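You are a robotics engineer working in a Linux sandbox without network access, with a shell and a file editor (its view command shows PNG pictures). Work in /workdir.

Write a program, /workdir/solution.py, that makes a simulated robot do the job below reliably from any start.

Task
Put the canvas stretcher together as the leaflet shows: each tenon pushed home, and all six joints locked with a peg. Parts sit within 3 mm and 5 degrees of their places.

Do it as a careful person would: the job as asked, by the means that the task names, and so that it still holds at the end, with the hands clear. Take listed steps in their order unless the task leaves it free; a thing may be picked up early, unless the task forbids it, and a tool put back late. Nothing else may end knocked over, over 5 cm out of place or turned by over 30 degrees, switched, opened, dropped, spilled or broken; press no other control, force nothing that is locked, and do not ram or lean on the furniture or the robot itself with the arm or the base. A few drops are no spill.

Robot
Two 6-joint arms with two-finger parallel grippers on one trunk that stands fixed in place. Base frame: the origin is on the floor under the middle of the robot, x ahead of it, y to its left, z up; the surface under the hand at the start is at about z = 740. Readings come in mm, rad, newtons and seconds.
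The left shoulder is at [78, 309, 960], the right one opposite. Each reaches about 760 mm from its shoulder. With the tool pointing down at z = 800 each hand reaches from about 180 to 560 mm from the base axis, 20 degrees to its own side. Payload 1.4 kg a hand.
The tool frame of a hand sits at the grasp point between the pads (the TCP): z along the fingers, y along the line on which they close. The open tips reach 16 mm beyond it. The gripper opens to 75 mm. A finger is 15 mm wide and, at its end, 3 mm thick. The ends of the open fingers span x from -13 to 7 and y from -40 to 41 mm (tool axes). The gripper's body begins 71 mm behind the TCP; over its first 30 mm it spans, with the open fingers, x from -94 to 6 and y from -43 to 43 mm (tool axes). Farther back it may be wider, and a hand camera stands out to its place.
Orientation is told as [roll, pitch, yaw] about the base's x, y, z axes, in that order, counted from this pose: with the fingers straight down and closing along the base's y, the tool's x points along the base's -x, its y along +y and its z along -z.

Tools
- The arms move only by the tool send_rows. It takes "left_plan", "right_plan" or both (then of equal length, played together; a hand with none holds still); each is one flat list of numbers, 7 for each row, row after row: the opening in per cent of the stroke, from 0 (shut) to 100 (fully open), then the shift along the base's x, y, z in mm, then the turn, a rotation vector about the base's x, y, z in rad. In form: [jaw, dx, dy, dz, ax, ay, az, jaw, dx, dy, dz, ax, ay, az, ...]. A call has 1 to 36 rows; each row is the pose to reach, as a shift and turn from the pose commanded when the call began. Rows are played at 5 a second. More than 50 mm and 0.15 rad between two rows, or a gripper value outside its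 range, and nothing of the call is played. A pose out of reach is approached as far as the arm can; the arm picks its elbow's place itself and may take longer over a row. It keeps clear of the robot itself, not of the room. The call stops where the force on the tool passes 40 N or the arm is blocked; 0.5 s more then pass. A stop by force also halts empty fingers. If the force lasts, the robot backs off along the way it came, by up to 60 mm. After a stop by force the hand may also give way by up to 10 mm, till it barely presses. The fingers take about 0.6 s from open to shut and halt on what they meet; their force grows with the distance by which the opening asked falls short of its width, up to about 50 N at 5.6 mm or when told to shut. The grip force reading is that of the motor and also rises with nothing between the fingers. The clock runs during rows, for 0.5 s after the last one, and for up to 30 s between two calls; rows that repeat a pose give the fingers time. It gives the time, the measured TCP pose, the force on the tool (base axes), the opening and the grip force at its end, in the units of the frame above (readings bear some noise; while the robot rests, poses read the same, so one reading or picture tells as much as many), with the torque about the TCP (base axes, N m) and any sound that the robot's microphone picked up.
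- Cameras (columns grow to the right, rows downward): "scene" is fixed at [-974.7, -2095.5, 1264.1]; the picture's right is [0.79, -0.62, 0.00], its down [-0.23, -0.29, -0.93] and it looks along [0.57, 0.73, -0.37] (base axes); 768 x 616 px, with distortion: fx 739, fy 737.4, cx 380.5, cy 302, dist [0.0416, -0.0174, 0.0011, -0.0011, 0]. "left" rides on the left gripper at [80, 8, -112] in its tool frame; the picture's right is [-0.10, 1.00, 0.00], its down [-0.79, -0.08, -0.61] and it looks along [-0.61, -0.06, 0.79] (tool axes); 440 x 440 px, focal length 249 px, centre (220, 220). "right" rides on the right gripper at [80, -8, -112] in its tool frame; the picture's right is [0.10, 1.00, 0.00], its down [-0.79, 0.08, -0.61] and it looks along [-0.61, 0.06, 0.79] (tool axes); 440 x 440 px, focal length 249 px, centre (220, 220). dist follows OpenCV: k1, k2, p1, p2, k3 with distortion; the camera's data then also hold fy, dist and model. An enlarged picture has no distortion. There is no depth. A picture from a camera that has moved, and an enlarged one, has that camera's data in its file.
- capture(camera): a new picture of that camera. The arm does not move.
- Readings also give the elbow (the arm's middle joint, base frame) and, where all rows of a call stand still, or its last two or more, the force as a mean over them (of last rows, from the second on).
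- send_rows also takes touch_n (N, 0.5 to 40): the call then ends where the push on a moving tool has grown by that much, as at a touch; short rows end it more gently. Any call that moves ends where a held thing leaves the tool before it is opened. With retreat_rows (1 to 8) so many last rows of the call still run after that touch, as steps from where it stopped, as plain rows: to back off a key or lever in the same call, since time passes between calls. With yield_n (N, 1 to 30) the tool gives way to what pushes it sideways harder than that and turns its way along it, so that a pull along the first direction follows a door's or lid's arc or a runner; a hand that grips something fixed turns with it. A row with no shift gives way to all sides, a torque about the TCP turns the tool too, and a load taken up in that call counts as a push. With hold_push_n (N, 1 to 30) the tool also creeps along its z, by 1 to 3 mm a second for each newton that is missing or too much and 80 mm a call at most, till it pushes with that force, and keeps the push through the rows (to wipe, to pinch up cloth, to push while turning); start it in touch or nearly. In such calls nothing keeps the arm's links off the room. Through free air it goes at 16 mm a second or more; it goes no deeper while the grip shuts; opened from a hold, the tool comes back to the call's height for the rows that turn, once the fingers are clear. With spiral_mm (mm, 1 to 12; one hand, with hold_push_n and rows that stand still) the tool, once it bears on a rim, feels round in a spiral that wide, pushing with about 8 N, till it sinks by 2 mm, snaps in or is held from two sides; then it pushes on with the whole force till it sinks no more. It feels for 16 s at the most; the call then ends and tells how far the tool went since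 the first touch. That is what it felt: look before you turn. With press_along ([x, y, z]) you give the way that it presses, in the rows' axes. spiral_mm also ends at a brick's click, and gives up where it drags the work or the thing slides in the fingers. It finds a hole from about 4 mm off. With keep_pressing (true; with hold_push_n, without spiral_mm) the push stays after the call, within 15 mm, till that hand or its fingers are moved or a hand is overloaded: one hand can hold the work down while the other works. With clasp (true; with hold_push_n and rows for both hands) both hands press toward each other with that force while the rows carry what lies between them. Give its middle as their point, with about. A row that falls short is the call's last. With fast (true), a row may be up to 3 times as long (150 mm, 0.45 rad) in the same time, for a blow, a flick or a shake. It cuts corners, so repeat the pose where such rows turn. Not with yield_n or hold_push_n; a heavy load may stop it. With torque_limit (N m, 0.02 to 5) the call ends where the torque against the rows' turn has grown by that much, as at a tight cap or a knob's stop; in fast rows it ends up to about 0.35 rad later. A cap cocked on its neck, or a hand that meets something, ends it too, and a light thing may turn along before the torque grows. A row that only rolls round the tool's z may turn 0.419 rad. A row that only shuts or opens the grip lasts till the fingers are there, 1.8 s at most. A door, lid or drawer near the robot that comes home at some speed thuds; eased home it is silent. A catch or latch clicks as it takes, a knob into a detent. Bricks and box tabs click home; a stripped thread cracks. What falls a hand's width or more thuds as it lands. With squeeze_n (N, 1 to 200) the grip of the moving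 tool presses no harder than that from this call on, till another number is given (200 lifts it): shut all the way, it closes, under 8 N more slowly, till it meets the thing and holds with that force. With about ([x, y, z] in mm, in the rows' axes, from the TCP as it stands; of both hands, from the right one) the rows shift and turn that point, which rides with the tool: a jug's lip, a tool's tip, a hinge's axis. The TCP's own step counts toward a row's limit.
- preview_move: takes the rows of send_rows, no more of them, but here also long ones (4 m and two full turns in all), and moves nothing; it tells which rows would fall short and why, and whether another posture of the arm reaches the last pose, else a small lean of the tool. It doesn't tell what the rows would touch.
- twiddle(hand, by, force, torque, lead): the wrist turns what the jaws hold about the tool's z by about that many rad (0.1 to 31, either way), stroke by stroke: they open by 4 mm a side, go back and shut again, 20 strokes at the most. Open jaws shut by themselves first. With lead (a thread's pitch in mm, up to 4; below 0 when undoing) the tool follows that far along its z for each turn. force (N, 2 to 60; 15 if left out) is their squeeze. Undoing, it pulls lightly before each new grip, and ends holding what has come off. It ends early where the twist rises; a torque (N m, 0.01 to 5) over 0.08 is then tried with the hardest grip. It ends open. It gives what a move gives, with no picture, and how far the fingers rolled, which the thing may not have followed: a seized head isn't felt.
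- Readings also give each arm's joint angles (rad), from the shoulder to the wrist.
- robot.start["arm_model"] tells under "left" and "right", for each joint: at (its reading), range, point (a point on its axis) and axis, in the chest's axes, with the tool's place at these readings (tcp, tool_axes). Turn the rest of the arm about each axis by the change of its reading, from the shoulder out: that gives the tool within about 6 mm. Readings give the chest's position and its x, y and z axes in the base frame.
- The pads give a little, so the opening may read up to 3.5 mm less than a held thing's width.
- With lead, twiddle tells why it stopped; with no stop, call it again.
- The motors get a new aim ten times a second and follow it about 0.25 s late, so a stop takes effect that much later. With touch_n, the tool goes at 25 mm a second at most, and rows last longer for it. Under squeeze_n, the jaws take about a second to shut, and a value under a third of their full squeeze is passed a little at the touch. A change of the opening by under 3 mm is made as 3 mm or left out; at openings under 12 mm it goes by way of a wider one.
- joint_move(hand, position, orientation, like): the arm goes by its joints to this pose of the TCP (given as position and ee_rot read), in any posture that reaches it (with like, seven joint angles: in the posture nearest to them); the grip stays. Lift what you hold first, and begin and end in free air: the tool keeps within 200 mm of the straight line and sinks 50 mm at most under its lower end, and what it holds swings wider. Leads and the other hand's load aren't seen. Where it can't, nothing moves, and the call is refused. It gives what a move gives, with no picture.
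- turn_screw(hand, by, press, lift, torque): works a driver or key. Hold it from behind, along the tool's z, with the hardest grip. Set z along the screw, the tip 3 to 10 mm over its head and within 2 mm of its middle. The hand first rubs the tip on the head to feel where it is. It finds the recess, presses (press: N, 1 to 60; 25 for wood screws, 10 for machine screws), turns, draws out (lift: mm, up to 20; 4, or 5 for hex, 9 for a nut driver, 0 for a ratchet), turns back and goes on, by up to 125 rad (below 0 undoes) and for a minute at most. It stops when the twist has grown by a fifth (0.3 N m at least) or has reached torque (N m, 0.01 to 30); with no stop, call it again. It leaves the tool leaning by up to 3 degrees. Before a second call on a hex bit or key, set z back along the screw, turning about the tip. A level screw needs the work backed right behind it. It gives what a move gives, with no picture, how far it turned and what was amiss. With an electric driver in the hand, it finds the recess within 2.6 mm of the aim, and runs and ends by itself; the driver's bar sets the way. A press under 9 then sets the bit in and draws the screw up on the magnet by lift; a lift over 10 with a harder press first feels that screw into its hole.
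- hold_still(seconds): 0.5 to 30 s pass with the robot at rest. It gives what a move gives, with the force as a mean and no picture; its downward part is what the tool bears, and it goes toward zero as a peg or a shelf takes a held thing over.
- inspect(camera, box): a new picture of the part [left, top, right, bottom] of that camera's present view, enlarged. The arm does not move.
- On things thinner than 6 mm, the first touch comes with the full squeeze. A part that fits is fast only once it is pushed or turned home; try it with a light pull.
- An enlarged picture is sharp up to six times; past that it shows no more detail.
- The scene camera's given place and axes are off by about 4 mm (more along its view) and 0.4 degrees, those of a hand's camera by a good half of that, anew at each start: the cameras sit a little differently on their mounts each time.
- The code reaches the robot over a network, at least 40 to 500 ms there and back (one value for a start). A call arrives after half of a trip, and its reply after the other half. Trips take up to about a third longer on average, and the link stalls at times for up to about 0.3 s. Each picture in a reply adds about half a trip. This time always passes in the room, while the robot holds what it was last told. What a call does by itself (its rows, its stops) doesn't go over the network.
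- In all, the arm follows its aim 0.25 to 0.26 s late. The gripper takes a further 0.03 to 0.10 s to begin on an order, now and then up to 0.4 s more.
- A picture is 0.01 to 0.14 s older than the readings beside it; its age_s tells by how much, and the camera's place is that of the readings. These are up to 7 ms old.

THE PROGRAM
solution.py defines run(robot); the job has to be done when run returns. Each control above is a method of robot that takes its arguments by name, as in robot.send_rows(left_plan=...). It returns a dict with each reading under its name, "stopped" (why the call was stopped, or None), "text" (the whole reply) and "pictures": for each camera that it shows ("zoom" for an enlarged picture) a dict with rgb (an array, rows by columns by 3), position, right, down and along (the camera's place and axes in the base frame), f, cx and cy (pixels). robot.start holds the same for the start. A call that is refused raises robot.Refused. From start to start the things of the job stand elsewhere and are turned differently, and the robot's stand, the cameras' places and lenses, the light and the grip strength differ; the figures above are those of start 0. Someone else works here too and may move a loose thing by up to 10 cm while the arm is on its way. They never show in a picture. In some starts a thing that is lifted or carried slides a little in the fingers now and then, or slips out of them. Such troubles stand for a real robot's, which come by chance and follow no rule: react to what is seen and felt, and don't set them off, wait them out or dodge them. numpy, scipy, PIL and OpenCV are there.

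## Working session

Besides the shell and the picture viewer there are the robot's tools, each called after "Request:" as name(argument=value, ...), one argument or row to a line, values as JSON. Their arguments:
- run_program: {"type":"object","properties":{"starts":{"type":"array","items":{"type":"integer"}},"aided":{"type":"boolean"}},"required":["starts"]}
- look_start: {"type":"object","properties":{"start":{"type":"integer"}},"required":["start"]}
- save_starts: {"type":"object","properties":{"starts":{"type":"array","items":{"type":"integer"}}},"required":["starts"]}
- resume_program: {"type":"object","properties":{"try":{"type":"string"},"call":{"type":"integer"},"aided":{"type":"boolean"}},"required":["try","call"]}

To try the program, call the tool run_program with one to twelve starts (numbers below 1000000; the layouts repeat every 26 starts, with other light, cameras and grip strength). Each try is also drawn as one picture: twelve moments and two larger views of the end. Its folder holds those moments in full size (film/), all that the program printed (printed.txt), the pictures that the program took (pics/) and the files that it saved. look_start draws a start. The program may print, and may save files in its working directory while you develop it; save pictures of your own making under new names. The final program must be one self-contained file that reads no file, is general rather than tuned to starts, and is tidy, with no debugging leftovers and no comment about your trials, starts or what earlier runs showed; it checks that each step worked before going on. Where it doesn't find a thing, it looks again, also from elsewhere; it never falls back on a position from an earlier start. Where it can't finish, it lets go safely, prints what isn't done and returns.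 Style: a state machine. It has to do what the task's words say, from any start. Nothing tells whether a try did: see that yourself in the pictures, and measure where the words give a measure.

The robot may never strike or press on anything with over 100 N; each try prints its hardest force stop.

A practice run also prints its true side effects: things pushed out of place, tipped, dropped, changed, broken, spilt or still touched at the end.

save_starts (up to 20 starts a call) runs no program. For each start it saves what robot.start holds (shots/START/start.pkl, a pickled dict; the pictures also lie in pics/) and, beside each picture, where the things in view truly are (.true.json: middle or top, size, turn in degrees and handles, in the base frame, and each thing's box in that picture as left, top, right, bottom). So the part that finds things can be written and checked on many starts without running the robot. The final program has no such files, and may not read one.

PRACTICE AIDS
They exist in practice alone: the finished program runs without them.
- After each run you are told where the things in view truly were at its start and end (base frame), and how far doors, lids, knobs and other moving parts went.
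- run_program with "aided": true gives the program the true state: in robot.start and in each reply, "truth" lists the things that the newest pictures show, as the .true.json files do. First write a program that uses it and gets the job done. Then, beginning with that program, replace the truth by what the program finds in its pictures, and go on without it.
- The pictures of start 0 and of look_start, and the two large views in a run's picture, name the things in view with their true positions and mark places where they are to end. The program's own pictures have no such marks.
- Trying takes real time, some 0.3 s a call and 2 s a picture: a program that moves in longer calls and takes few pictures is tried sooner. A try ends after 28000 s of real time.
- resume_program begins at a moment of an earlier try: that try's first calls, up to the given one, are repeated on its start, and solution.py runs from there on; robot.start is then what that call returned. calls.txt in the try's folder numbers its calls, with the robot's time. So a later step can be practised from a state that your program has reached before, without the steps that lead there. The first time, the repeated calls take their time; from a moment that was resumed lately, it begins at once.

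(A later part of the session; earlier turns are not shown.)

```bash
cd /workdir && cat dev/p6_skills.py
```

```text
# ---------------------------------------------------------------- what the hands and their cameras can do

DRIFT = spread(0.15, 0.06)                                          # of a part, from one picture to the next
SLIP = np.diag(np.r_[1.5, 0.15, 1.0, np.radians([0.3, 1.0, 0.3])] ** 2)     # of a thing in the fingers, in tool axes
BOARD_YAWS = range(-15, 16, 3)


class Hands:
    def __init__(self, robot):
        self.world = World()
        self.arms = [Arm(robot, self.world, side) for side in ("right", "left")]
        self.kit = Kit(self.world)
        self.taken_at = None                    # the tool's pose at the last grip

    # -------- looking

    def doubted(self):
        return [unit for unit in self.kit.units() if self.world.contradicted(unit)]

    def look(self, arm, needed=(), centre=None, zoom=1.0):
        """Brings the beliefs up to date with a new picture; the needed parts have to be where they were believed."""
        world, picture = self.world, arm.picture(centre, zoom)
        for part in world.parts:
            world.loosen([part], DRIFT)
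        before = world.snapshot()
        world.fit(arm, picture)
        if self.doubted():
            world.restore(before)
            self.sort_out(arm, picture)
        for part in needed:
            if part.lost:
                raise Setback(f"the {part.kind} is not where it was")
        return picture

    def sort_out(self, arm, picture):
        """Takes the bearings from the board alone; parts that then are not found close by count as lost."""
        world, board = self.world, self.kit.board
        before = world.snapshot()
        world.fit(arm, picture, [part for part in world.parts if part is not board])
        if world.contradicted([board]):
            world.restore(before)
            if picture.zoom > 1.1 or not world.find(arm, picture, [board], BOARD_YAWS):
                world.fit(arm, picture, world.parts)
        for unit in self.doubted():
            part = unit[0]
            if part.holder is not None:
                self.slipped(part.holder, 3)
            elif part is not board:
                world.loosen(unit if part.kind == "peg" else self.kit.body(part), spread(4, 1.5))
                world.loosen(unit, spread(1.5, 0.5))
            self.kit.tighten(part)
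        before = world.snapshot()
        world.fit(arm, picture, [board])
        lost = [part for unit in self.doubted() for part in unit if part is not board and part.holder is None]
        if lost:
            world.restore(before)
            for part in lost:
                part.lost = True
            world.fit(arm, picture, [board])

    def slipped(self, arm, size=1.0):
        axes = both_axes(arm.pose[:3, :3])
        self.world.loosen(arm.held, size ** 2 * axes @ SLIP @ axes.T, apply(arm.pose, PAD))

    def servo(self, arm, goal, watch, tolerance=np.inf, tries=4):
        """Moves and watches in turn till the tool is at goal(), which follows the beliefs. Tells whether it got there."""
        for attempt in range(tries):
            arm.settle(goal(), trust=0.5 if attempt else 0.9)
            watch()
            miss = step_between(arm.pose, goal())
            if np.linalg.norm(miss[:3] * [1, 1, 0.6]) + 60 * np.linalg.norm(miss[3:]) < tolerance:
                return True
        return False

    def measure_seam(self, arm, bar, index):
        """Looks closely at a joint; the member's gap is the width of the dark line at its shoulder."""
        member = self.kit.member_in(bar, index)
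        self.look(arm, [bar, member])
        picture = self.look(arm, [bar, member], bar.hole(index) + 14 * bar.pose[:3, 1], 3)
        ys, xs = np.arange(17, 28, 0.1), MORTISES[index] + np.linspace(-9, 9, 40)
        grid = np.stack(np.broadcast_arrays(xs[:, None], ys[None], 9.0), -1)
        pixels = picture.project(apply(inverse(arm.camera) @ bar.pose, grid))
        brightness = picture.sample(pixels)[..., 2].mean(0)
        slope = brightness[4:] - brightness[:-4]
        fall = slope[:45].argmin()
        rise = fall + slope[fall:].argmax()
        if picture.shows(pixels).all() and min(-slope[fall], slope[rise]) > 0.02:
            return max(0.0, (rise - fall) * 0.1 - 0.5)
        return self.kit.gap(member, bar, index)

    # -------- taking and leaving

    def park(self, arm):
        rest = hand_pose((330, 380 * arm.sign, 900), 0, 10)
        if distance(arm.pose, rest) > 60:
            arm.travel(rest)

    def take(self, grip, body, squeeze=FIRM):
        arm, part = grip.arm, body[0]
        watch = partial(self.look, arm, [part])

        def tool(height):
            return shifted(part.pose @ grip.hold @ flat(0, -arm.off_centre), UP * height)

        self.park(arm.other)
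        arm.travel(tool(60), jaw=part.shape.opening)
        watch()
        self.servo(arm, lambda: tool(26), watch, 5)
        if not self.servo(arm, lambda: tool(0.5), watch, 2.5):
            raise Setback(f"the hand does not get to the {part.kind}")
        arm.set_jaw(0, squeeze)
        self.taken_at = arm.pose
        if not arm.pinches(part):
            raise Setback(f"the {part.kind} is not between the fingers")
        self.world.loosen(body, spread(0.5, 0) if part.kind == "peg" else spread(1.5, 1.5, 0.5, 0.7), arm.place)
        for piece in body:
            self.world.set_holder(piece, arm)
        self.kit.tighten(part)
        self.look(arm, [part])
        if len(body) == 1 and part.kind != "peg":
            arm.off_centre = apply(part.T, apply(inverse(part.T), PAD) * [1, 0, 1])[1].clip(-4, 4)

    def check_hold(self, arm, part):
        if not arm.pinches(part):
            raise Setback(f"the {part.kind} has slipped out")
        self.slipped(arm)
        self.kit.tighten(part)
        self.look(arm, [part])

    def let_go(self, arm, opening):
        body, arm.sag = arm.held, np.zeros(6)
        arm.move(arm.pose)
        arm.set_jaw(opening)
        for part in body:
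            self.world.lay_flat(part)
        if body:
            self.world.loosen(body, spread(1.5, 0.7), arm.place)

    def withdraw(self, arm, height=55):
        arm.move(shifted(arm.pose, UP * height))

    def carry(self, body, leg):
        """Takes a body and holds it over the end of the leg."""
        arm, part = leg.grip.arm, body[0]
        way = self.kit.way(body, leg.grip, part.pose, leg.goal)
        self.take(leg.grip, body)
        arm.settle(shifted(arm.pose, UP * LIFT))
        self.check_hold(arm, part)
        arm.move(*way, pace=20)
        self.check_hold(arm, part)

    def set_down(self, arm, part, goal):
        def tool(height):
            return shifted(goal, UP * height) @ inverse(part.T)

        self.servo(arm, lambda: tool(14), partial(self.look, arm, [part]), 5, tries=2)
        arm.creep([tool(height) for height in np.linspace(12, -2, 8)])
        self.let_go(arm, part.shape.opening)
        self.withdraw(arm)
        self.look(arm)

    def free(self, arm):
        """Leaves what the hand holds where it is safe, and takes the hand up."""
        body, kit = arm.held, self.kit
        if body and arm.gap < 6:
            for part in body:
                self.world.lay_flat(part)
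                part.lost = True
        elif [part.kind for part in body] == ["peg"]:
            if len(kit.body(body[0])) == 1:
                index = next(i for i in range(6) if kit.peg_in(kit.board, i) is None)
                self.insert_peg(arm, body[0], kit.board, index, self.bring_peg(arm, body[0], kit.board.hole(index)))
        elif body and body[0].place[2] > BAR_Z + 8:
            arm.move(shifted(arm.pose, UP * (self.taken_at[2, 3] + LIFT - arm.place[2])), shifted(self.taken_at, UP * LIFT), pace=20)
            arm.move(self.taken_at, pace=6)
        if arm.held or arm.jaw == 0 and arm.gap > 3:
            self.let_go(arm, min(arm.gap + 18, FULL_GAP))
        if arm.place[2] < SAFE_Z - 10:
            self.withdraw(arm, SAFE_Z - arm.place[2])

    # -------- joining

    @contextmanager
    def holding_down(self, arm, bar, index):
        """Keeps a long bar pressed onto the board for the while."""
        def tool(height, aside=0.0):
            return holding(arm, bar.pose, index, height, aside)

        watch = partial(self.look, arm, [bar])
        arm.travel(tool(60, 120), jaw=0)
        try:
            arm.move(tool(45, 25))
            watch()
            self.servo(arm, lambda: tool(14), watch, 4, tries=3)
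            arm.move(tool(-1), pace=3)
            list(arm.press(tool(0), TIP, -UP, (4, 10, 17)))
            yield
        finally:
            arm.ease_off()
            arm.move(*(shifted(arm.pose, (0, aside * arm.sign, up)) for aside, up in ((0, 15), (25, 45), (120, 65))))

    def join(self, member, bar, index):
        """Slides a member along the board into a mortise, in a light grip that lets it line up by itself."""
        world, kit = self.world, self.kit
        grip, body, flip = kit.pushing_grip(member, bar, index), kit.body(member, bar), facing(member, bar)
        arm, beside = grip.arm, [part for part in kit.body(bar) if part not in body]

        def tool(gap, aside=0.0):
            return seat(bar.pose, index, gap) @ flat(0, aside, -0.7) @ flip @ inverse(member.T)

        def watch(pushed=0.2):
            world.loosen(beside, spread(2.5 * pushed, 1.2 * pushed), bar.place)
            for unit in kit.units():
                if unit[0] in beside:
                    world.loosen(unit, spread(0.7 * pushed, 0.2 * pushed))
            self.slipped(arm, 0.2 + pushed / 2)
            kit.tighten(member)
            for eye in (arm.other, arm):
                self.look(eye, [bar, member])
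            return kit.gap(member, bar, index)

        def slide(gaps, force, aside=0.0):
            rise = np.clip((min(TENON, gaps[0] + 1) - gaps) / 6 + (np.arange(len(gaps)) - 12).clip(0) / 4, 0, 1)
            arm.creep([tool(gap, aside) for gap in gaps], np.outer(rise, -force * bar.pose[:3, 1]))
            return watch(1)

        self.take(grip, body, LIGHT)
        with self.holding_down(arm.other, bar, index):
            gap = watch(1)
            for aside in (0, -1.3, 1.3, -2.6, 2.6, 0):
                if gap > TENON - 7:
                    self.servo(arm, lambda: tool(TENON + 6, aside), watch, 1.3, tries=3)
                    gap = slide(np.linspace(TENON + 5, TENON - 10, 16), 2, aside)
            if gap > TENON - 7:
                arm.ease_off()
                raise Setback(f"the {member.kind} does not go into its mortise")
            for force in (2.5, 3, 4, 5):
                if gap > 0.6 or force == 2.5:
                    gap = slide(np.r_[np.linspace(gap, 0, 12), np.zeros(8)], force)
            arm.ease_off()
            self.let_go(arm, member.shape.opening)
        self.withdraw(arm)

    def pull_peg(self, peg, target):
        """Takes a peg out of its hole, in a grip that also serves at the target. Returns the arm."""
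        grip = self.kit.peg_grip(peg, target)
        arm, peg.T = grip.arm, upright(grip, peg.place)[1]
        self.take(grip, [peg])
        arm.move(shifted(arm.pose, UP * 24), pace=4)
        arm.settle(shifted(arm.pose, UP * 20))
        self.check_hold(arm, peg)
        return arm

    def bring_peg(self, arm, peg, target):
        """Holds a peg over a place and returns the yaw that suits the arm there."""
        yaw = yaw_of(upright(Grip(arm, inverse(peg.T), 0), target)[1])
        arm.travel(flat(*target + UP * 50, yaw) @ inverse(peg.T), pace=25)
        self.check_hold(arm, peg)
        return yaw

    def insert_peg(self, arm, peg, part, index, yaw):
        def tool(height):
            return flat(*part.hole(index) + UP * height, yaw) @ inverse(peg.T)

        def watch():
            self.slipped(arm, 0.1)
            self.look(arm, [part, peg], part.hole(index) + UP * 8, 2.5)
            return peg.place[2] - part.hole(index)[2]

        self.servo(arm, lambda: tool(SHANK + 16), partial(self.look, arm, [part, peg]))
        for _ in range(4):
            self.servo(arm, lambda: tool(SHANK + 6), watch, 1.2, tries=4)
            arm.creep([tool(height) for height in np.linspace(SHANK + 5, 4, 14)])
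            if watch() < SHANK - 3:
                break
        else:
            arm.move(tool(SHANK + 8), pace=4)
            raise Setback("a peg does not find its hole")
        for _ in arm.press(tool(0), PAD, -UP, (4, 8, 12, 17, 22)):
            if watch() < 0.5:
                break
        arm.ease_off()
        height = peg.place[2] - part.hole(index)[2]
        if height > SHANK - 8:
            arm.move(tool(SHANK + 8), pace=4)
            raise Setback("a peg does not go home")
        self.let_go(arm, peg.shape.opening)
        self.world.loosen([part] if part is self.kit.board else self.kit.body(part), spread(0.7, 0.3), peg.place)
        self.world.pin(peg, part, index, max(0, height))
        self.world.loosen([peg], spread(0.3, 0, 2))
        self.withdraw(arm, 35)
        self.look(arm, [part, peg])
        self.look(arm, [part, peg], peg.place, 3.5)
        return peg.place[2] - part.hole(index)[2]
```

```bash
cd /workdir && cat dev/p7_job.py dev/hooks.py dev/dbg.py; cat dev/sum.sh dev/seg.sh dev/resume.sh dev/ed.py dev/ov.py
```

```text
# ---------------------------------------------------------------- the job

VIEWS = [(430, 330, 920, 0, 0), (450, 170, 915, -10, 5), (440, 10, 900, -25, 12),      # x, y, z, yaw, tilt of the left hand
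         (500, 260, 910, 15, 10), (510, 90, 900, -15, 20), (400, 420, 940, -20, 8)]
HOME_WITHIN = 1.3
MAX_SETBACKS = 8
MAX_STATES = 150


class Job:
    """The state machine: each state does one thing and returns the next state."""

    def __init__(self, robot):
        self.robot, self.hands = robot, Hands(robot)
        self.world, self.kit = self.hands.world, self.hands.kit
        self.first = self.second = None         # the long bars, in the order of the leaflet
        self.seams = {}                         # the gaps measured since parts were last joined, by long bar and mortise
        self.pushes = Counter()

    def run(self):
        state, setbacks = self.survey, 0
        for _ in range(MAX_STATES):
            try:
                state = state()
            except (Setback, self.robot.Refused) as setback:
                print("Setback:", setback)
                setbacks += 1
                state = self.recover if setbacks < MAX_SETBACKS else None
            if state is None:
                break
        self.finish()

    def search(self, arm, picture):
        """Looks for all that is lost in a picture."""
        world, kit = self.world, self.kit
        if kit.board.lost:
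            if not world.find(arm, picture, [kit.board], BOARD_YAWS):
                return
            for index, peg in enumerate(kit.pegs):
                world.pin(peg, kit.board, index)
        for unit in kit.units():
            if unit[0].lost and unit[0].kind != "peg":
                world.find(arm, picture, unit, range(0, 180 if len(unit) == 1 else 360, 6))

    def survey(self):
        for views in (VIEWS[:3], VIEWS[3:]):
            for arm in self.hands.arms:
                self.hands.park(arm.other)
                for x, y, z, yaw, tilt in views:
                    arm.travel(hand_pose((x, y * arm.sign, z), yaw * arm.sign, tilt), jaw=FULL_GAP)
                    self.search(arm, self.hands.look(arm))
            if not any(part.lost for part in self.world.parts):
                return self.choose
        raise Setback("not found: " + ", ".join(part.kind for part in self.world.parts if part.lost))

    def choose(self):
        """Picks the first step of the leaflet that is not done."""
        kit, work_place = self.kit, self.kit.work_place()
        if any(part.lost for part in self.world.parts):
            return self.survey
        for unit in kit.units():
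            kit.tighten(unit[0])
        self.first, self.second = sorted(kit.longs, key=lambda bar: (
            -sum(((bar, i) in kit.locks) + (kit.member_in(bar, i) is not None) for i in range(3)),
            distance(bar.pose, work_place)))
        for bar in (self.first, self.second):
            empty = [index for index in (0, 2, 1) if kit.member_in(bar, index) is None]
            unlocked = [index for index in (2, 1, 0) if (bar, index) not in kit.locks]
            if not unlocked:
                continue
            if bar is self.second and len(empty) == 3:
                return self.bring_together
            if distance(bar.pose, work_place) > (15 if len(empty) == 3 else 45):
                return partial(self.lay, bar, [work_place])
            if empty:
                return partial(self.bring_member, bar, empty[0])
            for joint in [(bar, index) for index in unlocked if kit.peg_in(bar, index) is None]:
                if joint not in self.seams:
                    return partial(self.check, *joint)
                if self.seams[joint] > HOME_WITHIN + 0.4 * max(0, self.pushes[joint] - 1):
                    return partial(self.fit, kit.member_in(*joint), *joint)
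            return partial(self.lock, bar, unlocked[0])
        return None

    def move(self, body, leg):
        self.hands.carry(body, leg)
        self.hands.set_down(leg.grip.arm, body[0], leg.goal)
        return self.choose

    def clearing(self, body, goal):
        """The state that clears away what lies where a body is to go, if anything does."""
        taken = apply(goal, footprint(body))
        for part in self.kit.in_the_way(taken, body + self.kit.body(self.kit.board), 6):
            blocker = self.kit.body(part)
            return partial(self.move, blocker, self.kit.aside(blocker, taken))
        return None

    def lay(self, part, goals):
        body = self.kit.body(part)
        return self.clearing(body, goals[0]) or partial(self.move, body, self.kit.route(body, goals))

    def bring_member(self, bar, index):
        """Has a member laid in front of its mortise."""
        kit = self.kit
        goals = [seat(bar.pose, index, STAND_OFF) @ flat(yaw=yaw) for yaw in (0, 180)]
        loose = [member for member in (kit.members[2:] if index == 1 else kit.members[:2]) if bar not in kit.body(member)]
        member = min(loose, key=lambda member: min(distance(member.pose, T, 20) for T in goals))
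        if kit.gap(member, bar, index) < STAND_OFF + 15:
            return partial(self.fit, member, bar, index)
        return partial(self.lay, member, goals)

    def bring_together(self):
        """Has the half frame turned round, and the second long bar laid in front of its tenons."""
        kit, brace, bar = self.kit, self.kit.members[2], self.second
        waiting = seat(flat(), 1, STAND_OFF) @ flat(yaw=180) @ facing(brace, self.first)
        if distance(brace.pose, kit.work_place() @ waiting) > 30:
            return partial(self.lay, brace, [kit.work_place() @ waiting])
        if kit.gap(brace, bar, 1) > STAND_OFF + 15:
            return partial(self.lay, bar, [brace.pose @ inverse(waiting)])
        return partial(self.fit, brace, bar, 1)

    def fit(self, member, bar, index):
        self.seams.clear()
        self.hands.join(member, bar, index)
        self.pushes[bar, index] += 1
        return partial(self.check, bar, index)

    def check(self, bar, index):
        """Measures a seam from close by."""
        view = bar.pose @ hand_pose((MORTISES[index], 45, 65), 90, 20)
        arm = min(self.hands.arms, key=lambda arm: arm.strain(view) + distance(arm.pose, view) / 1000)
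        if self.kit.member_in(bar, index) is not None:
            self.hands.park(arm.other)
            arm.travel(view, jaw=FULL_GAP)
            self.seams[bar, index] = self.hands.measure_seam(arm, bar, index)
        return self.choose

    def lock(self, bar, index):
        kit, hands = self.kit, self.hands
        peg = kit.peg_in(bar, index) or min(kit.body(kit.board)[1:], key=lambda peg: peg.place[0])
        arm = hands.pull_peg(peg, bar.hole(index))
        yaw = hands.bring_peg(arm, peg, bar.hole(index))
        self.seams[bar, index] = np.inf         # if the peg should not go in, the member gets another push
        if hands.insert_peg(arm, peg, bar, index, yaw) < HOME_WITHIN:
            kit.lock(bar, index)
        return self.choose

    def recover(self):
        """Frees both hands, the empty one first, and looks round from where they are."""
        for arm in sorted(self.hands.arms, key=lambda arm: len(arm.held)):
            self.hands.free(arm)
        for arm in self.hands.arms:
            self.search(arm, self.hands.look(arm))
        return self.choose

    def finish(self):
        for arm in self.hands.arms:
            self.hands.free(arm)
            self.hands.park(arm)
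        print("locked", len(self.kit.locks))


def run(robot):
    Job(robot).run()

import pickle as _pk, traceback as _tb, inspect as _ins
_C=[0]; _T=[0.0]; _PICS=True
import builtins as _bi
def print(*a):
    with open('log.txt','a') as f: _bi.print(*a,file=f)
    if str(a[0]).startswith(('Setback','Trace','Not done','Done','locked','X')): _bi.print(_C[0],*[str(x)[:70] if not str(x).startswith(('Trace','X')) else x for x in a])
class _Rob:
    def __init__(s,r): s._r=r; s.start=r.start; s.Refused=r.Refused
    def __getattr__(s,n):
        if n.startswith('_'): raise AttributeError(n)
        f=getattr(s._r,n)
        def g(**k):
            _C[0]+=1; r=f(**k); _T[0]=r.get('time',_T[0])
            if r.get('stopped'): print('   STOP',r['stopped'])
            elif 'short' in r['text']: print('   TEXT',[l for l in r['text'].splitlines() if 'short' in l])
            return r
        return g
class _P(_pk.Pickler):
    def persistent_id(s,o):
        if isinstance(o,_Rob): return 'robot'
        if isinstance(o,Shape): return 'shape:'+[k for k in SHAPES if SHAPES[k] is o][0]
        if isinstance(o,type) and globals().get(o.__name__) is o and o.__module__==Part.__module__: return 'class:'+o.__name__
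def _load(data,robot):
    import io
    class U(_pk.Unpickler):
        def persistent_load(s,i): return robot if i=='robot' else SHAPES[i[6:]] if i.startswith('shape:') else globals()[i[6:]]
    return U(io.BytesIO(data)).load()
_STATE=None
def _caller():
    return '<'.join(f.function for f in _ins.stack(0)[2:6] if f.function not in ('w','<lambda>','run','_sv','_tk','servo','_l'))
_look=Hands.look
def _l(s,arm,needed=(),centre=None,zoom=1.0):
    pics=[]; op=arm.picture
    arm.picture=lambda *a: pics.append(op(*a)) or pics[-1]
    try: return _look(s,arm,needed,centre,zoom)
    finally:
        del arm.picture
        if pics:
            tag=arm.side[0].upper()+' '+_caller()
            n=list(needed); ALWAYS[:]=n; _N[0]+=1
            if _PICS: cv2.imwrite('o%03d.jpg'%_N[0],cv2.putText(draw(pics[0],s.world),tag,(5,40),0,0.8,(0,255,0),2)[...,::-1],[1,85])
            print(' ',_N[0],tag,sights(s.world),*(['rel',show(inverse(n[0].pose)@n[1].pose),'F',arm.force] if len(n)==2 else []))
Hands.look=_l
_sort=Hands.sort_out
def _so(s,arm,pic):
    _sort(s,arm,pic); print('   SORTED OUT, lost:',[pname(s.world,p) for p in s.world.parts if p.lost])
Hands.sort_out=_so
_servo=Hands.servo
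def _sv(s,arm,goal,*a,**k):
    r=_servo(s,arm,goal,*a,**k); m=step_between(arm.pose,goal()); (r or print('        servo failed',m[:3],np.degrees(m[3:]),'sag',arm.sag[:3])); return r
Hands.servo=_sv
def _wrap(name):
    f=getattr(Job,name)
    def w(s,*a):
        d=[]
        for x in a:
            if isinstance(x,Part): d.append(pname(s.world,x)+show(x.pose))
            elif isinstance(x,Leg): d.append('%s hold %s -> %s'%(x.grip.arm.side,show(x.grip.hold),show(x.goal)))
            elif isinstance(x,list) and isinstance(x[0],np.ndarray): d.append(show(x[0]))
            elif isinstance(x,list): d.append(pname(s.world,x[0])+'+%d'%(len(x)-1)+show(x[0].pose))
            elif isinstance(x,np.ndarray): d.append(show(x))
            else: d.append(str(x))
        if name=='choose':
            with open('state%04d.pkl'%_C[0],'wb') as _f: _P(_f).dump((s,_N[0],_C[0],s.world.arms[0].robot.start['pictures']['left']['f'],s.world.arms[0].robot.start['pictures']['right']['f']))
            for b in s.kit.longs:
                g=[s.kit.member_in(b,i) for i in range(3)]
                if any(g): d.append(pname(s.world,b)+show(b.pose)+' gaps '+' '.join('%.1f'%s.kit.gap(m,b,i) if m else '-' for i,m in enumerate(g))+' pegs '+' '.join('%.1f'%(s.kit.peg_in(b,i).place[2]-b.hole(i)[2]) if s.kit.peg_in(b,i) else '-' for i in range(3)))
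        print('== call %d t %.0f %s'%(_C[0],_T[0],name),*d)
        return f(s,*((a) if name!='choose' else ()))
    setattr(Job,name,w)
for _n in ('survey','choose','move','lay','fit','lock','finish','recover','check','inspect'):
    if hasattr(Job,_n): _wrap(_n)
_ms=Hands.measure_seam
def _m(s,arm,bar,i):
    g=_ms(s,arm,bar,i); print('     seam %.1f believed %.1f'%(g,s.kit.gap(s.kit.member_in(bar,i),bar,i))); return g
Hands.measure_seam=_m
_ch=Hands.check_hold
def _c(s,arm,part):
    T=part.T; _ch(s,arm,part); m=step_between(T,part.T)
    if np.linalg.norm(m[:3])>1.5 or np.linalg.norm(m[3:5])>0.03: print('     SLID',pname(s.world,part),m[:3],np.degrees(m[3:]),arm.gap)
Hands.check_hold=_c
_take=Hands.take
def _tk(s,grip,body,*a):
    print('     take',pname(s.world,body[0]),grip.arm.side,show(grip.hold)); _take(s,grip,body,*a); print('     gap',grip.arm.gap,'in hand',show(inverse(body[0].T)))
Hands.take=_tk
def run(robot):
    try:
        rb=_Rob(robot)
        if _STATE is None: return Job(rb).run()
        import base64,zlib
        job,_N[0],_C[0],fl,fr=_load(zlib.decompress(base64.b64decode(_STATE)),rb)
        rb.start=dict(pictures={'left':dict(f=fl,rgb=np.zeros((440,440,3))),'right':dict(f=fr,rgb=np.zeros((440,440,3)))})
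        fresh=Job.survey; first=[1]
        def sv(s): return s.choose if first and first.pop() else fresh(s)
        Job.survey=sv
        if '_tweak' in globals(): _tweak(job)
        job.run()
    except Exception: print(_tb.format_exc())

np.set_printoptions(precision=2, suppress=True, linewidth=170)
_N=[0]; ALWAYS=[]
def draw(pic,world,sc=2):
    ed=world.edges
    im=cv2.resize(pic.rgb,None,fx=sc,fy=sc,interpolation=cv2.INTER_CUBIC).copy()
    col=[(0,255,0),(0,0,255),(255,255,0),(0,255,255),(255,0,255)]
    for uv,t,ok,m,n in zip(ed.pixels,ed.sort,world.good,ed.miss,ed.normal):
        p=((uv-m*n+.5)*sc-.5).round().astype(int); c=col[t] if ok else (255,0,0)
        cv2.circle(im,tuple(map(int,p)),1,c,-1)
    return np.ascontiguousarray(im[::-1,::-1])
def pname(world,p):
    return {'board':'bd','long bar':'L','short bar':'s','brace':'br','peg':'p'}[p.kind]+str(world.parts.index(p))
def sights(world):
    out=[]
    for p in world.parts:
        a,b=world.sight([p]); c,d=world.sight([p],world.edges.across)
        if a>8 and (b<0.8 or (c>5 and d<0.6) or p in ALWAYS): out.append('%s:%d/%.2f(%d/%.1f)'%(pname(world,p),a,b,c,d))
    return ' '.join(out)
def dump(pic,world,tag='',folder='.'):
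    im=draw(pic,world); _N[0]+=1
    cv2.putText(im,tag,(5,40),0,0.8,(0,255,0),2)
    cv2.imwrite(folder+'/o%03d.jpg'%_N[0],im[...,::-1],[1,85])
    print('  pic',_N[0],tag,sights(world))
def show(T):
    return '[%.1f %.1f %.1f | %.1f %.1f %.1f]'%(*T[:3,3],*Rotation.from_matrix(T[:3,:3]).as_euler('xyz',degrees=True))
#!/bin/bash
# short summary of a run
grep "==\|  seam\|Setb\|STOP\|servo f\|SLID\|lost: \['\|Traceback\|Error" $(ls runs/$1/log.txt runs/$1/printed.txt 2>/dev/null | head -1) | grep -v "choose" | sed -E 's/ \| -?0\.0 -?0\.0//g; s/ 761\.0//g; s/\.[0-9]//g; s/== call //; s/ hold \[([-0-9]+) 0 10 \| 180 ([0-9]+) ([-0-9]+)\]/ o\1 t\2 f\3/' | cut -c1-${2:-130}
#!/bin/bash
# seg.sh RUN FROM TO : compact log of the calls between two states
awk "/== call $2 /,/== call $3 /" $(ls runs/$1/log.txt runs/$1/printed.txt 2>/dev/null | head -1) | sed -E 's/<fit|<join|<carry|<lock|<move|<__enter__|<insert_peg//g; s/bd0:[^ ]* //; s/[Lsbrp]+[0-9]+:[0-9]+\/(0\.[89][0-9]|1\.00)\([0-9]+\/[0-9.]+\) ?//g' | cut -c1-170
#!/bin/bash
# usage: resume.sh RUN CALL [extra files]
cd /workdir; r=$1; c=$2; shift 2
python3 -c "
import base64,zlib
print('_STATE=%r'%base64.b64encode(zlib.compress(open('runs/$r/state%04d.pkl'%$c,'rb').read())))" > /tmp/state.py
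dev/build.sh dev/dbg.py dev/hooks.py /tmp/state.py "$@"
def sub(f,*pairs):
    f='/workdir/dev/'+f; s=open(f).read()
    for a,b in pairs:
        if isinstance(a,tuple):
            i=s.index(a[0]); j=s.index(a[1],i) if a[1] else len(s); s=s[:i]+b+s[j:]
        else:
            assert s.count(a)==1,(f,a,s.count(a)); s=s.replace(a,b)
    open(f,'w').write(s)
import sys,cv2,numpy as np
d=sys.argv[1]; cols=int(sys.argv[2]); sc=float(sys.argv[3]); ims=[]
for n in sys.argv[4:]:
    im=cv2.imread(f'/workdir/runs/{d}/o{int(n):03d}.jpg'); top=im[:50].copy(); im=im[230:].copy(); im[:50,:400]=top[:,:400]
    cv2.putText(im,n,(800,40),0,1,(0,255,255),2); ims.append(cv2.resize(im,None,fx=sc,fy=sc,interpolation=cv2.INTER_AREA))
while len(ims)%cols: ims.append(ims[0]*0)
cv2.imwrite('/tmp/m.png',np.vstack([np.hstack(ims[i:i+cols]) for i in range(0,len(ims),cols)]))
```

```bash
cd /workdir && ls runs | tail -30 | tr '\n' ' '; echo; grep -c "left the tool" runs/0*/printed.txt runs/0*/log.txt 2>/dev/null | grep -v ":0"; echo; dev/sum.sh 026_start0 | tail -22; ls runs/026_start0 | head -30 | tr '\n' ' '; ls runs/026_start0/pics | wc -l
```

```text
017_start2 018_start2 019_start2 019_start4 020_start2 020_start4 021_start2 022_start2 022_start4 023_start4 024_start0 024_start2 024_start4 025_start0 026_start0 026_start1 026_start2 026_start3 off0 off11 off13 off15 off17 off19 off2 off21 off4 off5 off7 off9 
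runs/020_start4/printed.txt:2
runs/024_start0/printed.txt:4
runs/024_start4/printed.txt:2
runs/026_start0/printed.txt:2
runs/026_start1/printed.txt:2
runs/026_start2/printed.txt:2
runs/026_start3/printed.txt:6

184 t 416 move br5+0[558 414 179] left o0 t40 f-0 -> [572 -8 178]
   STOP stopped in row 6 (left hand): the held thing left the tool; the commanded pose is now the measured one
Setback: stopped in row 6 (left hand): the held thing left the tool; the commanded pose is now the measured one
196 t 445 recover
199 t 446 survey
Setback: not found: brace
227 t 531 recover
229 t 531 survey
Setback: not found: brace
257 t 615 recover
259 t 615 survey
Setback: not found: brace
287 t 700 recover
289 t 700 survey
Setback: not found: brace
317 t 786 recover
319 t 786 survey
Setback: not found: brace
347 t 871 recover
349 t 871 survey
Setback: not found: brace
377 t 955 finish
calls.txt film film.png o001.jpg o002.jpg o003.jpg o004.jpg o005.jpg o006.jpg o007.jpg o008.jpg o009.jpg o010.jpg o011.jpg o012.jpg o013.jpg o014.jpg o015.jpg o016.jpg o017.jpg o018.jpg o019.jpg o020.jpg o021.jpg o022.jpg o023.jpg o024.jpg o025.jpg o026.jpg o027.jpg 340
```

```bash
cd /workdir && dev/sum.sh 026_start3 | tail -60; ls runs/026_start3/film
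```

```text
116 t 230 move s3+0[558 -239 0] right o0 t22 f180 -> [576 -130 0]
136 t 265 fit s3[575 -132 0] L1[431 -1 -89] 2
173 t 329 check L1[431 -1 -89] 2
     seam 0 believed 0
177 t 337 lay br5[552 415 0] [575 -1 0]
177 t 337 move br5+0[552 415 0] left o0 t40 f180 -> [575 -1 0]
197 t 375 fit br5[576 -2 0] L1[431 -2 -89] 1
238 t 450 check L1[431 -1 -89] 1
     seam 0 believed 0
242 t 457 check L1[431 -1 -89] 2
     seam 0 believed 0
245 t 460 check L1[431 -1 -89] 0
     seam 0 believed 0
249 t 468 lock L1[431 -1 -89] 2
281 t 520 lock L1[431 -2 -90] 1
308 t 563 lock L1[430 -2 -89] 0
349 t 634 lock L1[430 -3 -89] 0
381 t 686 lay br5[529 -1 1] [574 1 -179]
381 t 686 move br5+6[529 -1 1] right o-42 t28 f180 -> [515 30 90]
   STOP stopped in row 4 (right hand): the held thing left the tool; the commanded pose is now the measured one
Setback: stopped in row 4 (right hand): the held thing left the tool; the commanded pose is now the measured one
391 t 708 recover
394 t 709 lay br5[523 -8 1] [574 2 -179]
394 t 709 move br5+6[523 -8 1] right o-42 t28 f180 -> [515 30 90]
413 t 746 lay br5[516 28 91] [574 2 -179]
413 t 746 move br5+6[516 28 91] left o-27 t40 f-0 -> [574 2 -179]
435 t 790 lay L2[552 327 -179] [429 3 -90]
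435 t 790 move L2+0[552 327 -179] left o0 t22 f-0 -> [511 350 -89]
454 t 828 lay L2[513 351 -89] [429 4 -90]
454 t 828 move L2+0[513 351 -89] left o-15 t22 f180 -> [429 4 -90]
474 t 869 fit br5[574 1 179] L2[430 2 -90] 1
513 t 940 check L2[428 4 -90] 1
     seam 0 believed 0
517 t 947 check L2[429 4 -90] 2
     seam 0 believed 1
521 t 956 check L2[429 3 -90] 0
     seam 0 believed 0
525 t 964 lock L2[429 3 -90] 2
557 t 1018 lock L2[429 1 -90] 1
588 t 1072 lock L2[429 1 -90] 0
        servo failed [ 05 -06  06] [-05  03 -08] sag [ 08  05 -09]
629 t 1145 lock L2[430 3 -90] 0
   STOP stopped in row 5 (left hand): the held thing left the tool; the commanded pose is now the measured one
Setback: stopped in row 5 (left hand): the held thing left the tool; the commanded pose is now the measured one
644 t 1175 recover
647 t 1176 survey
Setback: not found: peg
675 t 1234 recover
677 t 1234 survey
Setback: not found: peg
705 t 1291 recover
707 t 1291 survey
Setback: not found: peg
735 t 1348 recover
737 t 1348 survey
Setback: not found: peg
765 t 1405 recover
767 t 1405 survey
Setback: not found: peg
795 t 1462 finish
00_0s.png
01_50s.png
02_110s.png
03_156s.png
04_230s.png
05_364s.png
06_508s.png
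07_783s.png
08_915s.png
09_1069s.png
10_1318s.png
11_1465s.png
```

```bash
cd /workdir && grep -n "left the tool" runs/0*/printed.txt | cut -c1-200; ls runs/026_start0/pics | sed -n '150,200p' | tr '\n' ' '; sed -n '190,215p' runs/026_start0/calls.txt | cut -c1-150
```

```text
runs/020_start4/printed.txt:31:   STOP stopped in row 5 (left hand): the held thing left the tool; the commanded pose is now the measured one
runs/020_start4/printed.txt:32:Setback: stopped in row 5 (left hand): the held thing left the tool; the commanded pose is now the measured one
runs/024_start0/printed.txt:526:   STOP stopped in row 5 (left hand): the held thing left the tool; the commanded pose is now the measured one
runs/024_start0/printed.txt:527:Setback: stopped in row 5 (left hand): the held thing left the tool; the commanded pose is now the measured one
runs/024_start0/printed.txt:582:   STOP stopped in row 12 (left hand): the held thing left the tool; the commanded pose is now the measured one
runs/024_start0/printed.txt:583:Setback: stopped in row 12 (left hand): the held thing left the tool; the commanded pose is now the measured one
runs/024_start4/printed.txt:329:   STOP stopped in row 6 (right hand): the held thing left the tool; the commanded pose is now the measured one
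runs/024_start4/printed.txt:330:Setback: stopped in row 6 (right hand): the held thing left the tool; the commanded pose is now the measured one
runs/026_start0/printed.txt:131:   STOP stopped in row 6 (left hand): the held thing left the tool; the commanded pose is now the measured one
runs/026_start0/printed.txt:132:Setback: stopped in row 6 (left hand): the held thing left the tool; the commanded pose is now the measured one
runs/026_start1/printed.txt:242:   STOP stopped in row 27 (right hand): the held thing left the tool; the commanded pose is now the measured one
runs/026_start1/printed.txt:243:Setback: stopped in row 27 (right hand): the held thing left the tool; the commanded pose is now the measured one
runs/026_start2/printed.txt:256:   STOP stopped in row 4 (left hand): the held thing left the tool; the commanded pose is now the measured one
runs/026_start2/printed.txt:257:Setback: stopped in row 4 (left hand): the held thing left the tool; the commanded pose is now the measured one
runs/026_start3/printed.txt:48:   STOP stopped in row 3 (left hand): the held thing left the tool; the commanded pose is now the measured one
runs/026_start3/printed.txt:49:Setback: stopped in row 3 (left hand): the held thing left the tool; the commanded pose is now the measured one
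runs/026_start3/printed.txt:256:   STOP stopped in row 4 (right hand): the held thing left the tool; the commanded pose is now the measured one
runs/026_start3/printed.txt:257:Setback: stopped in row 4 (right hand): the held thing left the tool; the commanded pose is now the measured one
runs/026_start3/printed.txt:423:   STOP stopped in row 5 (left hand): the held thing left the tool; the commanded pose is now the measured one
runs/026_start3/printed.txt:424:Setback: stopped in row 5 (left hand): the held thing left the tool; the commanded pose is now the measured one
202_right.png 205_left.json 205_left.png 206_right.json 206_right.png 208_left.json 208_left.png 209_right.json 209_right.png 219_right.json 219_right.png 220_zoom.json 220_zoom.png 223_left.json 223_left.png 226_left.json 226_left.png 228_left.json 228_left.png 230_left.json 230_left.png 232_left.json 232_left.png 235_right.json 235_right.png 236_left.json 236_left.png 240_right.json 240_right.png 242_right.json 242_right.png 244_right.json 244_right.png 248_left.json 248_left.png 250_left.json 250_left.png 252_left.json 252_left.png 255_right.json 255_right.png 258_right.json 258_right.png 260_right.json 260_right.png 263_left.json 263_left.png 265_left.json 265_left.png 267_left.json 267_left.png 190 434.1 s send_rows
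191 434.5 s capture
192 436.7 s send_rows
193 437.1 s capture
194 441.6 s send_rows
195 442.0 s capture
196 444.7 s send_rows
197 446.0 s send_rows
198 446.4 s capture
199 448.4 s capture
200 453.5 s send_rows
201 457.0 s send_rows
202 457.4 s capture
203 461.9 s send_rows
204 462.3 s capture
205 467.3 s send_rows
206 467.7 s capture
207 474.5 s send_rows
208 478.0 s send_rows
209 478.4 s capture
210 483.2 s send_rows
211 483.5 s capture
212 488.5 s send_rows
213 488.9 s capture
214 495.6 s send_rows
215 499.5 s send_rows
```

View /workdir/runs/026_start0/film.png

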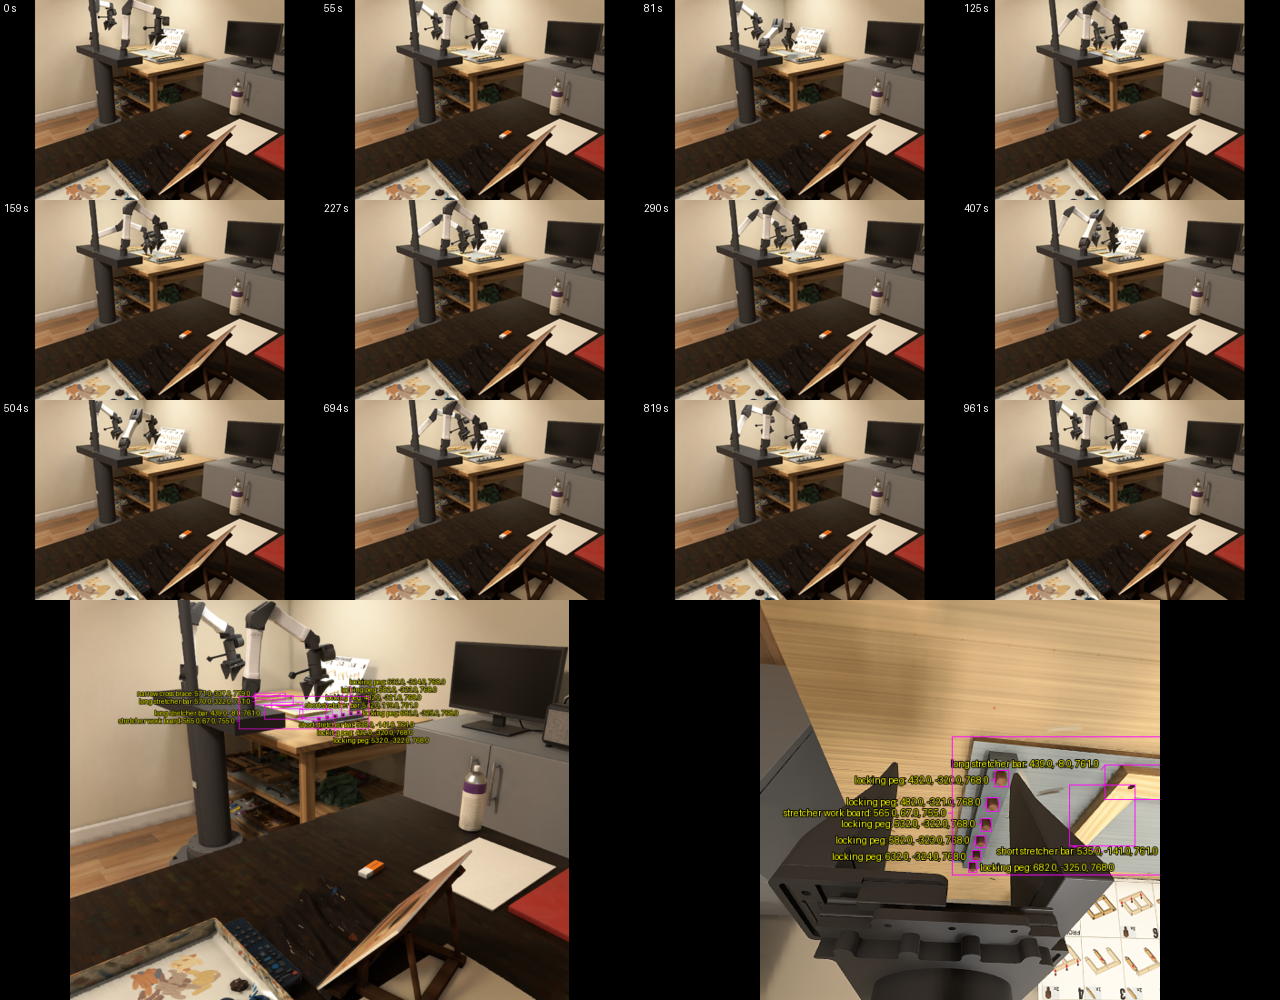

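```bash
cd /workdir && for r in 020_start4 024_start0 024_start4 026_start0 026_start1 026_start2 026_start3; do echo "## $r"; grep -B3 "STOP stopped" runs/$r/printed.txt | cut -c1-140; done; grep -n "" runs/026_start0/printed.txt | sed -n '128,150p' | cut -c1-150
```

```text
## 020_start4
  17 L take L1:125/1.00(23/1.0)
  18 L take<carry<move L1:98/1.00(23/1.0)
     gap 39.6 in hand [-0.9 -2.4 11.5 | -179.9 22.0 179.7]
   STOP stopped in row 5 (left hand): the held thing left the tool; the commanded pose is now the measured one
## 024_start0
  384 L take br5:57/1.00(8/1.0)
  385 L take<carry<move br5:28/0.34(8/0.5)
     gap 27.1 in hand [41.7 0.8 10.9 | 179.8 21.9 0.2]
   STOP stopped in row 5 (left hand): the held thing left the tool; the commanded pose is now the measured one
--
  416 L take<carry<move L2:85/1.00(16/1.0)
     gap 39.4 in hand [-0.0 -2.1 11.0 | 179.7 21.9 179.7]
  417 L check_hold<carry<move L2:77/1.00(16/1.0)
   STOP stopped in row 12 (left hand): the held thing left the tool; the commanded pose is now the measured one
## 024_start4
  238 R take br5:77/0.95(17/0.9)
  239 R take<carry<move br5:62/0.95(17/0.9)
     gap 27.0 in hand [-13.0 -1.6 11.5 | -179.7 40.1 -0.6]
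   STOP stopped in row 6 (right hand): the held thing left the tool; the commanded pose is now the measured one
## 026_start0
     gap 27.1 in hand [-0.2 2.5 11.1 | 179.9 40.0 -0.3]
   SORTED OUT, lost: []
  83 L check_hold<_c<carry<move br5:81/0.99(40/1.0)
   STOP stopped in row 6 (left hand): the held thing left the tool; the commanded pose is now the measured one
## 026_start1
  161 R take<carry<move br5:63/0.98(17/0.9)
     gap 26.9 in hand [13.7 1.0 11.1 | -179.8 39.9 -179.6]
  162 R check_hold<_c<carry<move br5:64/0.95(17/0.9)
   STOP stopped in row 27 (right hand): the held thing left the tool; the commanded pose is now the measured one
## 026_start2
  167 L take L2:113/1.00(16/1.0)
  168 L take<carry<move L2:88/1.00(16/1.0)
     gap 39.5 in hand [-1.1 2.4 12.0 | -179.9 21.9 0.0]
   STOP stopped in row 4 (left hand): the held thing left the tool; the commanded pose is now the measured one
## 026_start3
     gap 39.3 in hand [0.3 2.1 9.2 | -179.9 33.9 -0.1]
  28 L check_hold<_c<carry<move s4:102/0.89(51/0.8)
  29 L check_hold<_c<carry<move s4:82/0.98(35/0.9)
   STOP stopped in row 3 (left hand): the held thing left the tool; the commanded pose is now the measured one
--
  171 R take bd0:15/0.77(15/0.8) br5:46/1.00(5/1.0)
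  172 R take<carry<move br5:19/1.00(5/1.0)
     gap 27.1 in hand [-41.5 1.0 10.5 | 179.8 28.0 -179.9]
   STOP stopped in row 4 (right hand): the held thing left the tool; the commanded pose is now the measured one
--
     gap 14.5 in hand [-1.8 -2.2 22.5 | 179.9 9.8 180.0]
  282 L check_hold<_c<pull_peg<lock p11:8/1.00(2/1.0)
  283 L check_hold<_c<bring_peg<lock s3:8/0.78(0/1.0) p11:8/1.00(2/1.0)
   STOP stopped in row 5 (left hand): the held thing left the tool; the commanded pose is now the measured one
128:     gap 27.1 in hand [-0.2 2.5 11.1 | 179.9 40.0 -0.3]
129:   SORTED OUT, lost: []
130:  83 L check_hold<_c<carry<move br5:81/0.99(40/1.0)
131:   STOP stopped in row 6 (left hand): the held thing left the tool; the commanded pose is now the measured one
132:Setback: stopped in row 6 (left hand): the held thing left the tool; the commanded pose is now the measured one
133:== call 196 t 445 recover
134:  84 R recover 
135:  85 L recover L2:86/0.60(16/1.0)
136:== call 199 t 446 choose L1[427.9 -5.9 761.0 | -0.0 0.0 -91.0] gaps 0.5 - 0.6 pegs - - -
137:== call 199 t 446 survey
138:  86 R survey 
139:  87 R survey 
140:  88 R survey L2:41/0.62(2/0.9) s3:89/0.77(21/0.6)
141:  89 L survey L2:100/0.63(26/1.0)
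142:  90 L survey L2:116/0.68(19/1.0)
143:  91 L survey 
144:  92 R survey 
145:  93 R survey L2:23/0.78(3/1.0)
146:  94 R survey 
147:  95 L survey L2:124/0.61(19/0.9)
148:  96 L survey 
149:  97 L survey 
150:Setback: not found: brace
```

```bash
cd /workdir && python3 dev/ov.py 026_start0 3 0.62 85 88 89 90 95 97 && cp /tmp/m.png /tmp/m1.png; grep -n "" runs/026_start3/printed.txt | sed -n '422,445p' | cut -c1-100
```

```text
422:  283 L check_hold<_c<bring_peg<lock s3:8/0.78(0/1.0) p11:8/1.00(2/1.0)
423:   STOP stopped in row 5 (left hand): the held thing left the tool; the commanded pose is now th
424:Setback: stopped in row 5 (left hand): the held thing left the tool; the commanded pose is now t
425:== call 644 t 1175 recover
426:  284 R recover 
427:  285 L recover 
428:== call 647 t 1176 choose L1[628.8 -1.1 761.0 | -0.0 0.0 89.2] gaps -0.1 0.2 0.1 pegs 0.0 0.0 -0
429:== call 647 t 1176 survey
430:  286 R survey 
431:  287 R survey 
432:  288 R survey 
433:  289 L survey 
434:  290 L survey 
435:  291 L survey 
436:  292 R survey 
437:  293 R survey 
438:  294 R survey 
439:  295 L survey 
440:  296 L survey 
441:  297 L survey 
442:Setback: not found: peg
443:== call 675 t 1234 recover
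444:  298 R recover 
445:  299 L recover 
```

View /tmp/m1.png

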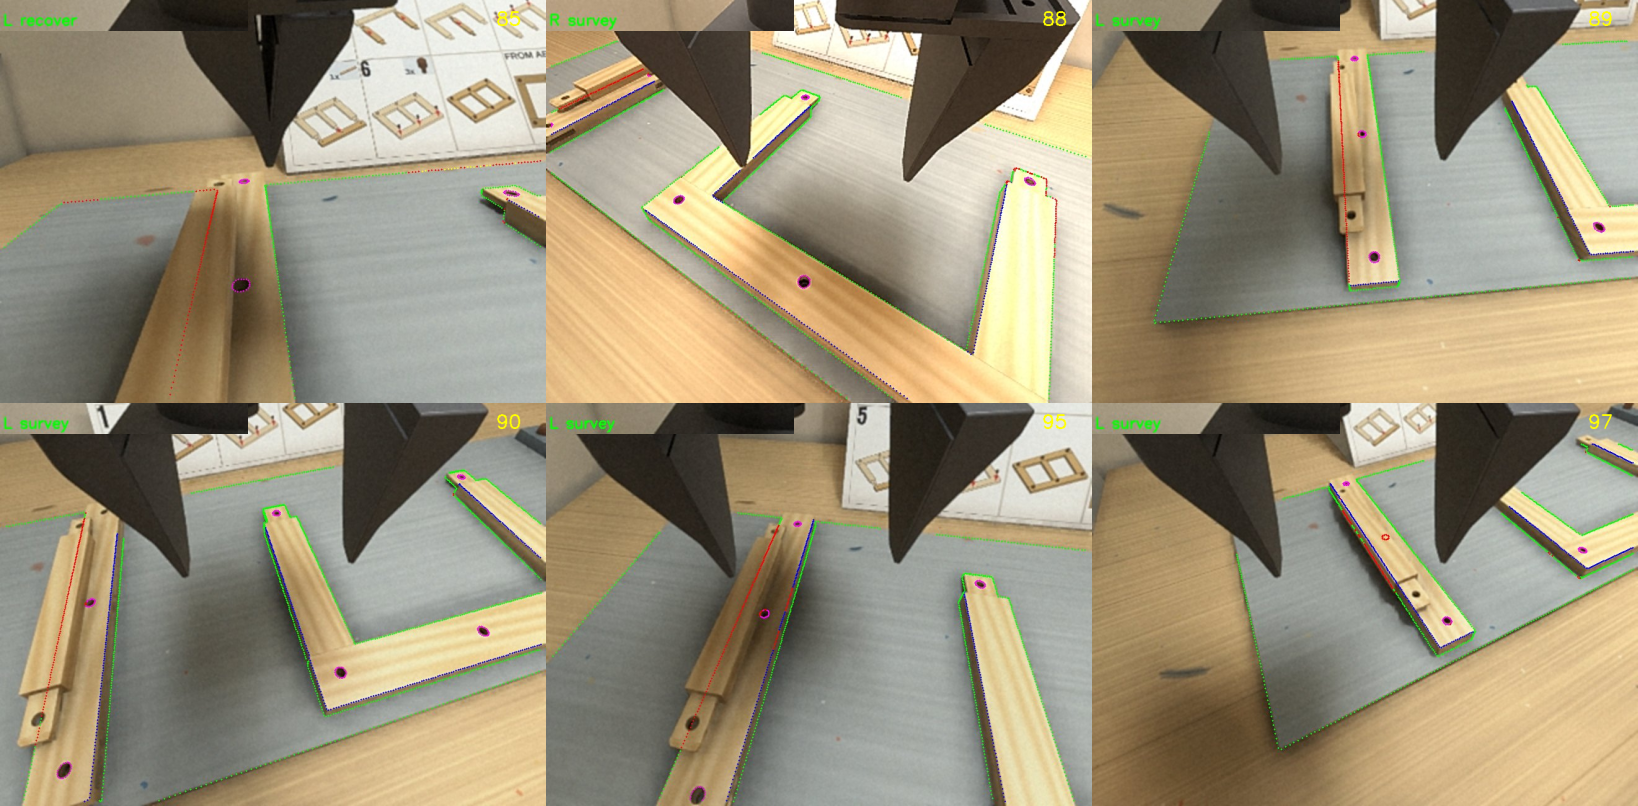

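```bash
cd /workdir && python3 - <<'E'
import cv2,numpy as np
ims=[cv2.resize(cv2.imread(f'runs/026_start3/o{n}.jpg'),None,fx=.62,fy=.62,interpolation=cv2.INTER_AREA) for n in (283,285,288,290,291,297)]
cv2.imwrite('/tmp/m.png',np.vstack([np.hstack(ims[:3]),np.hstack(ims[3:])]))
E
```

```text
(no output)
```

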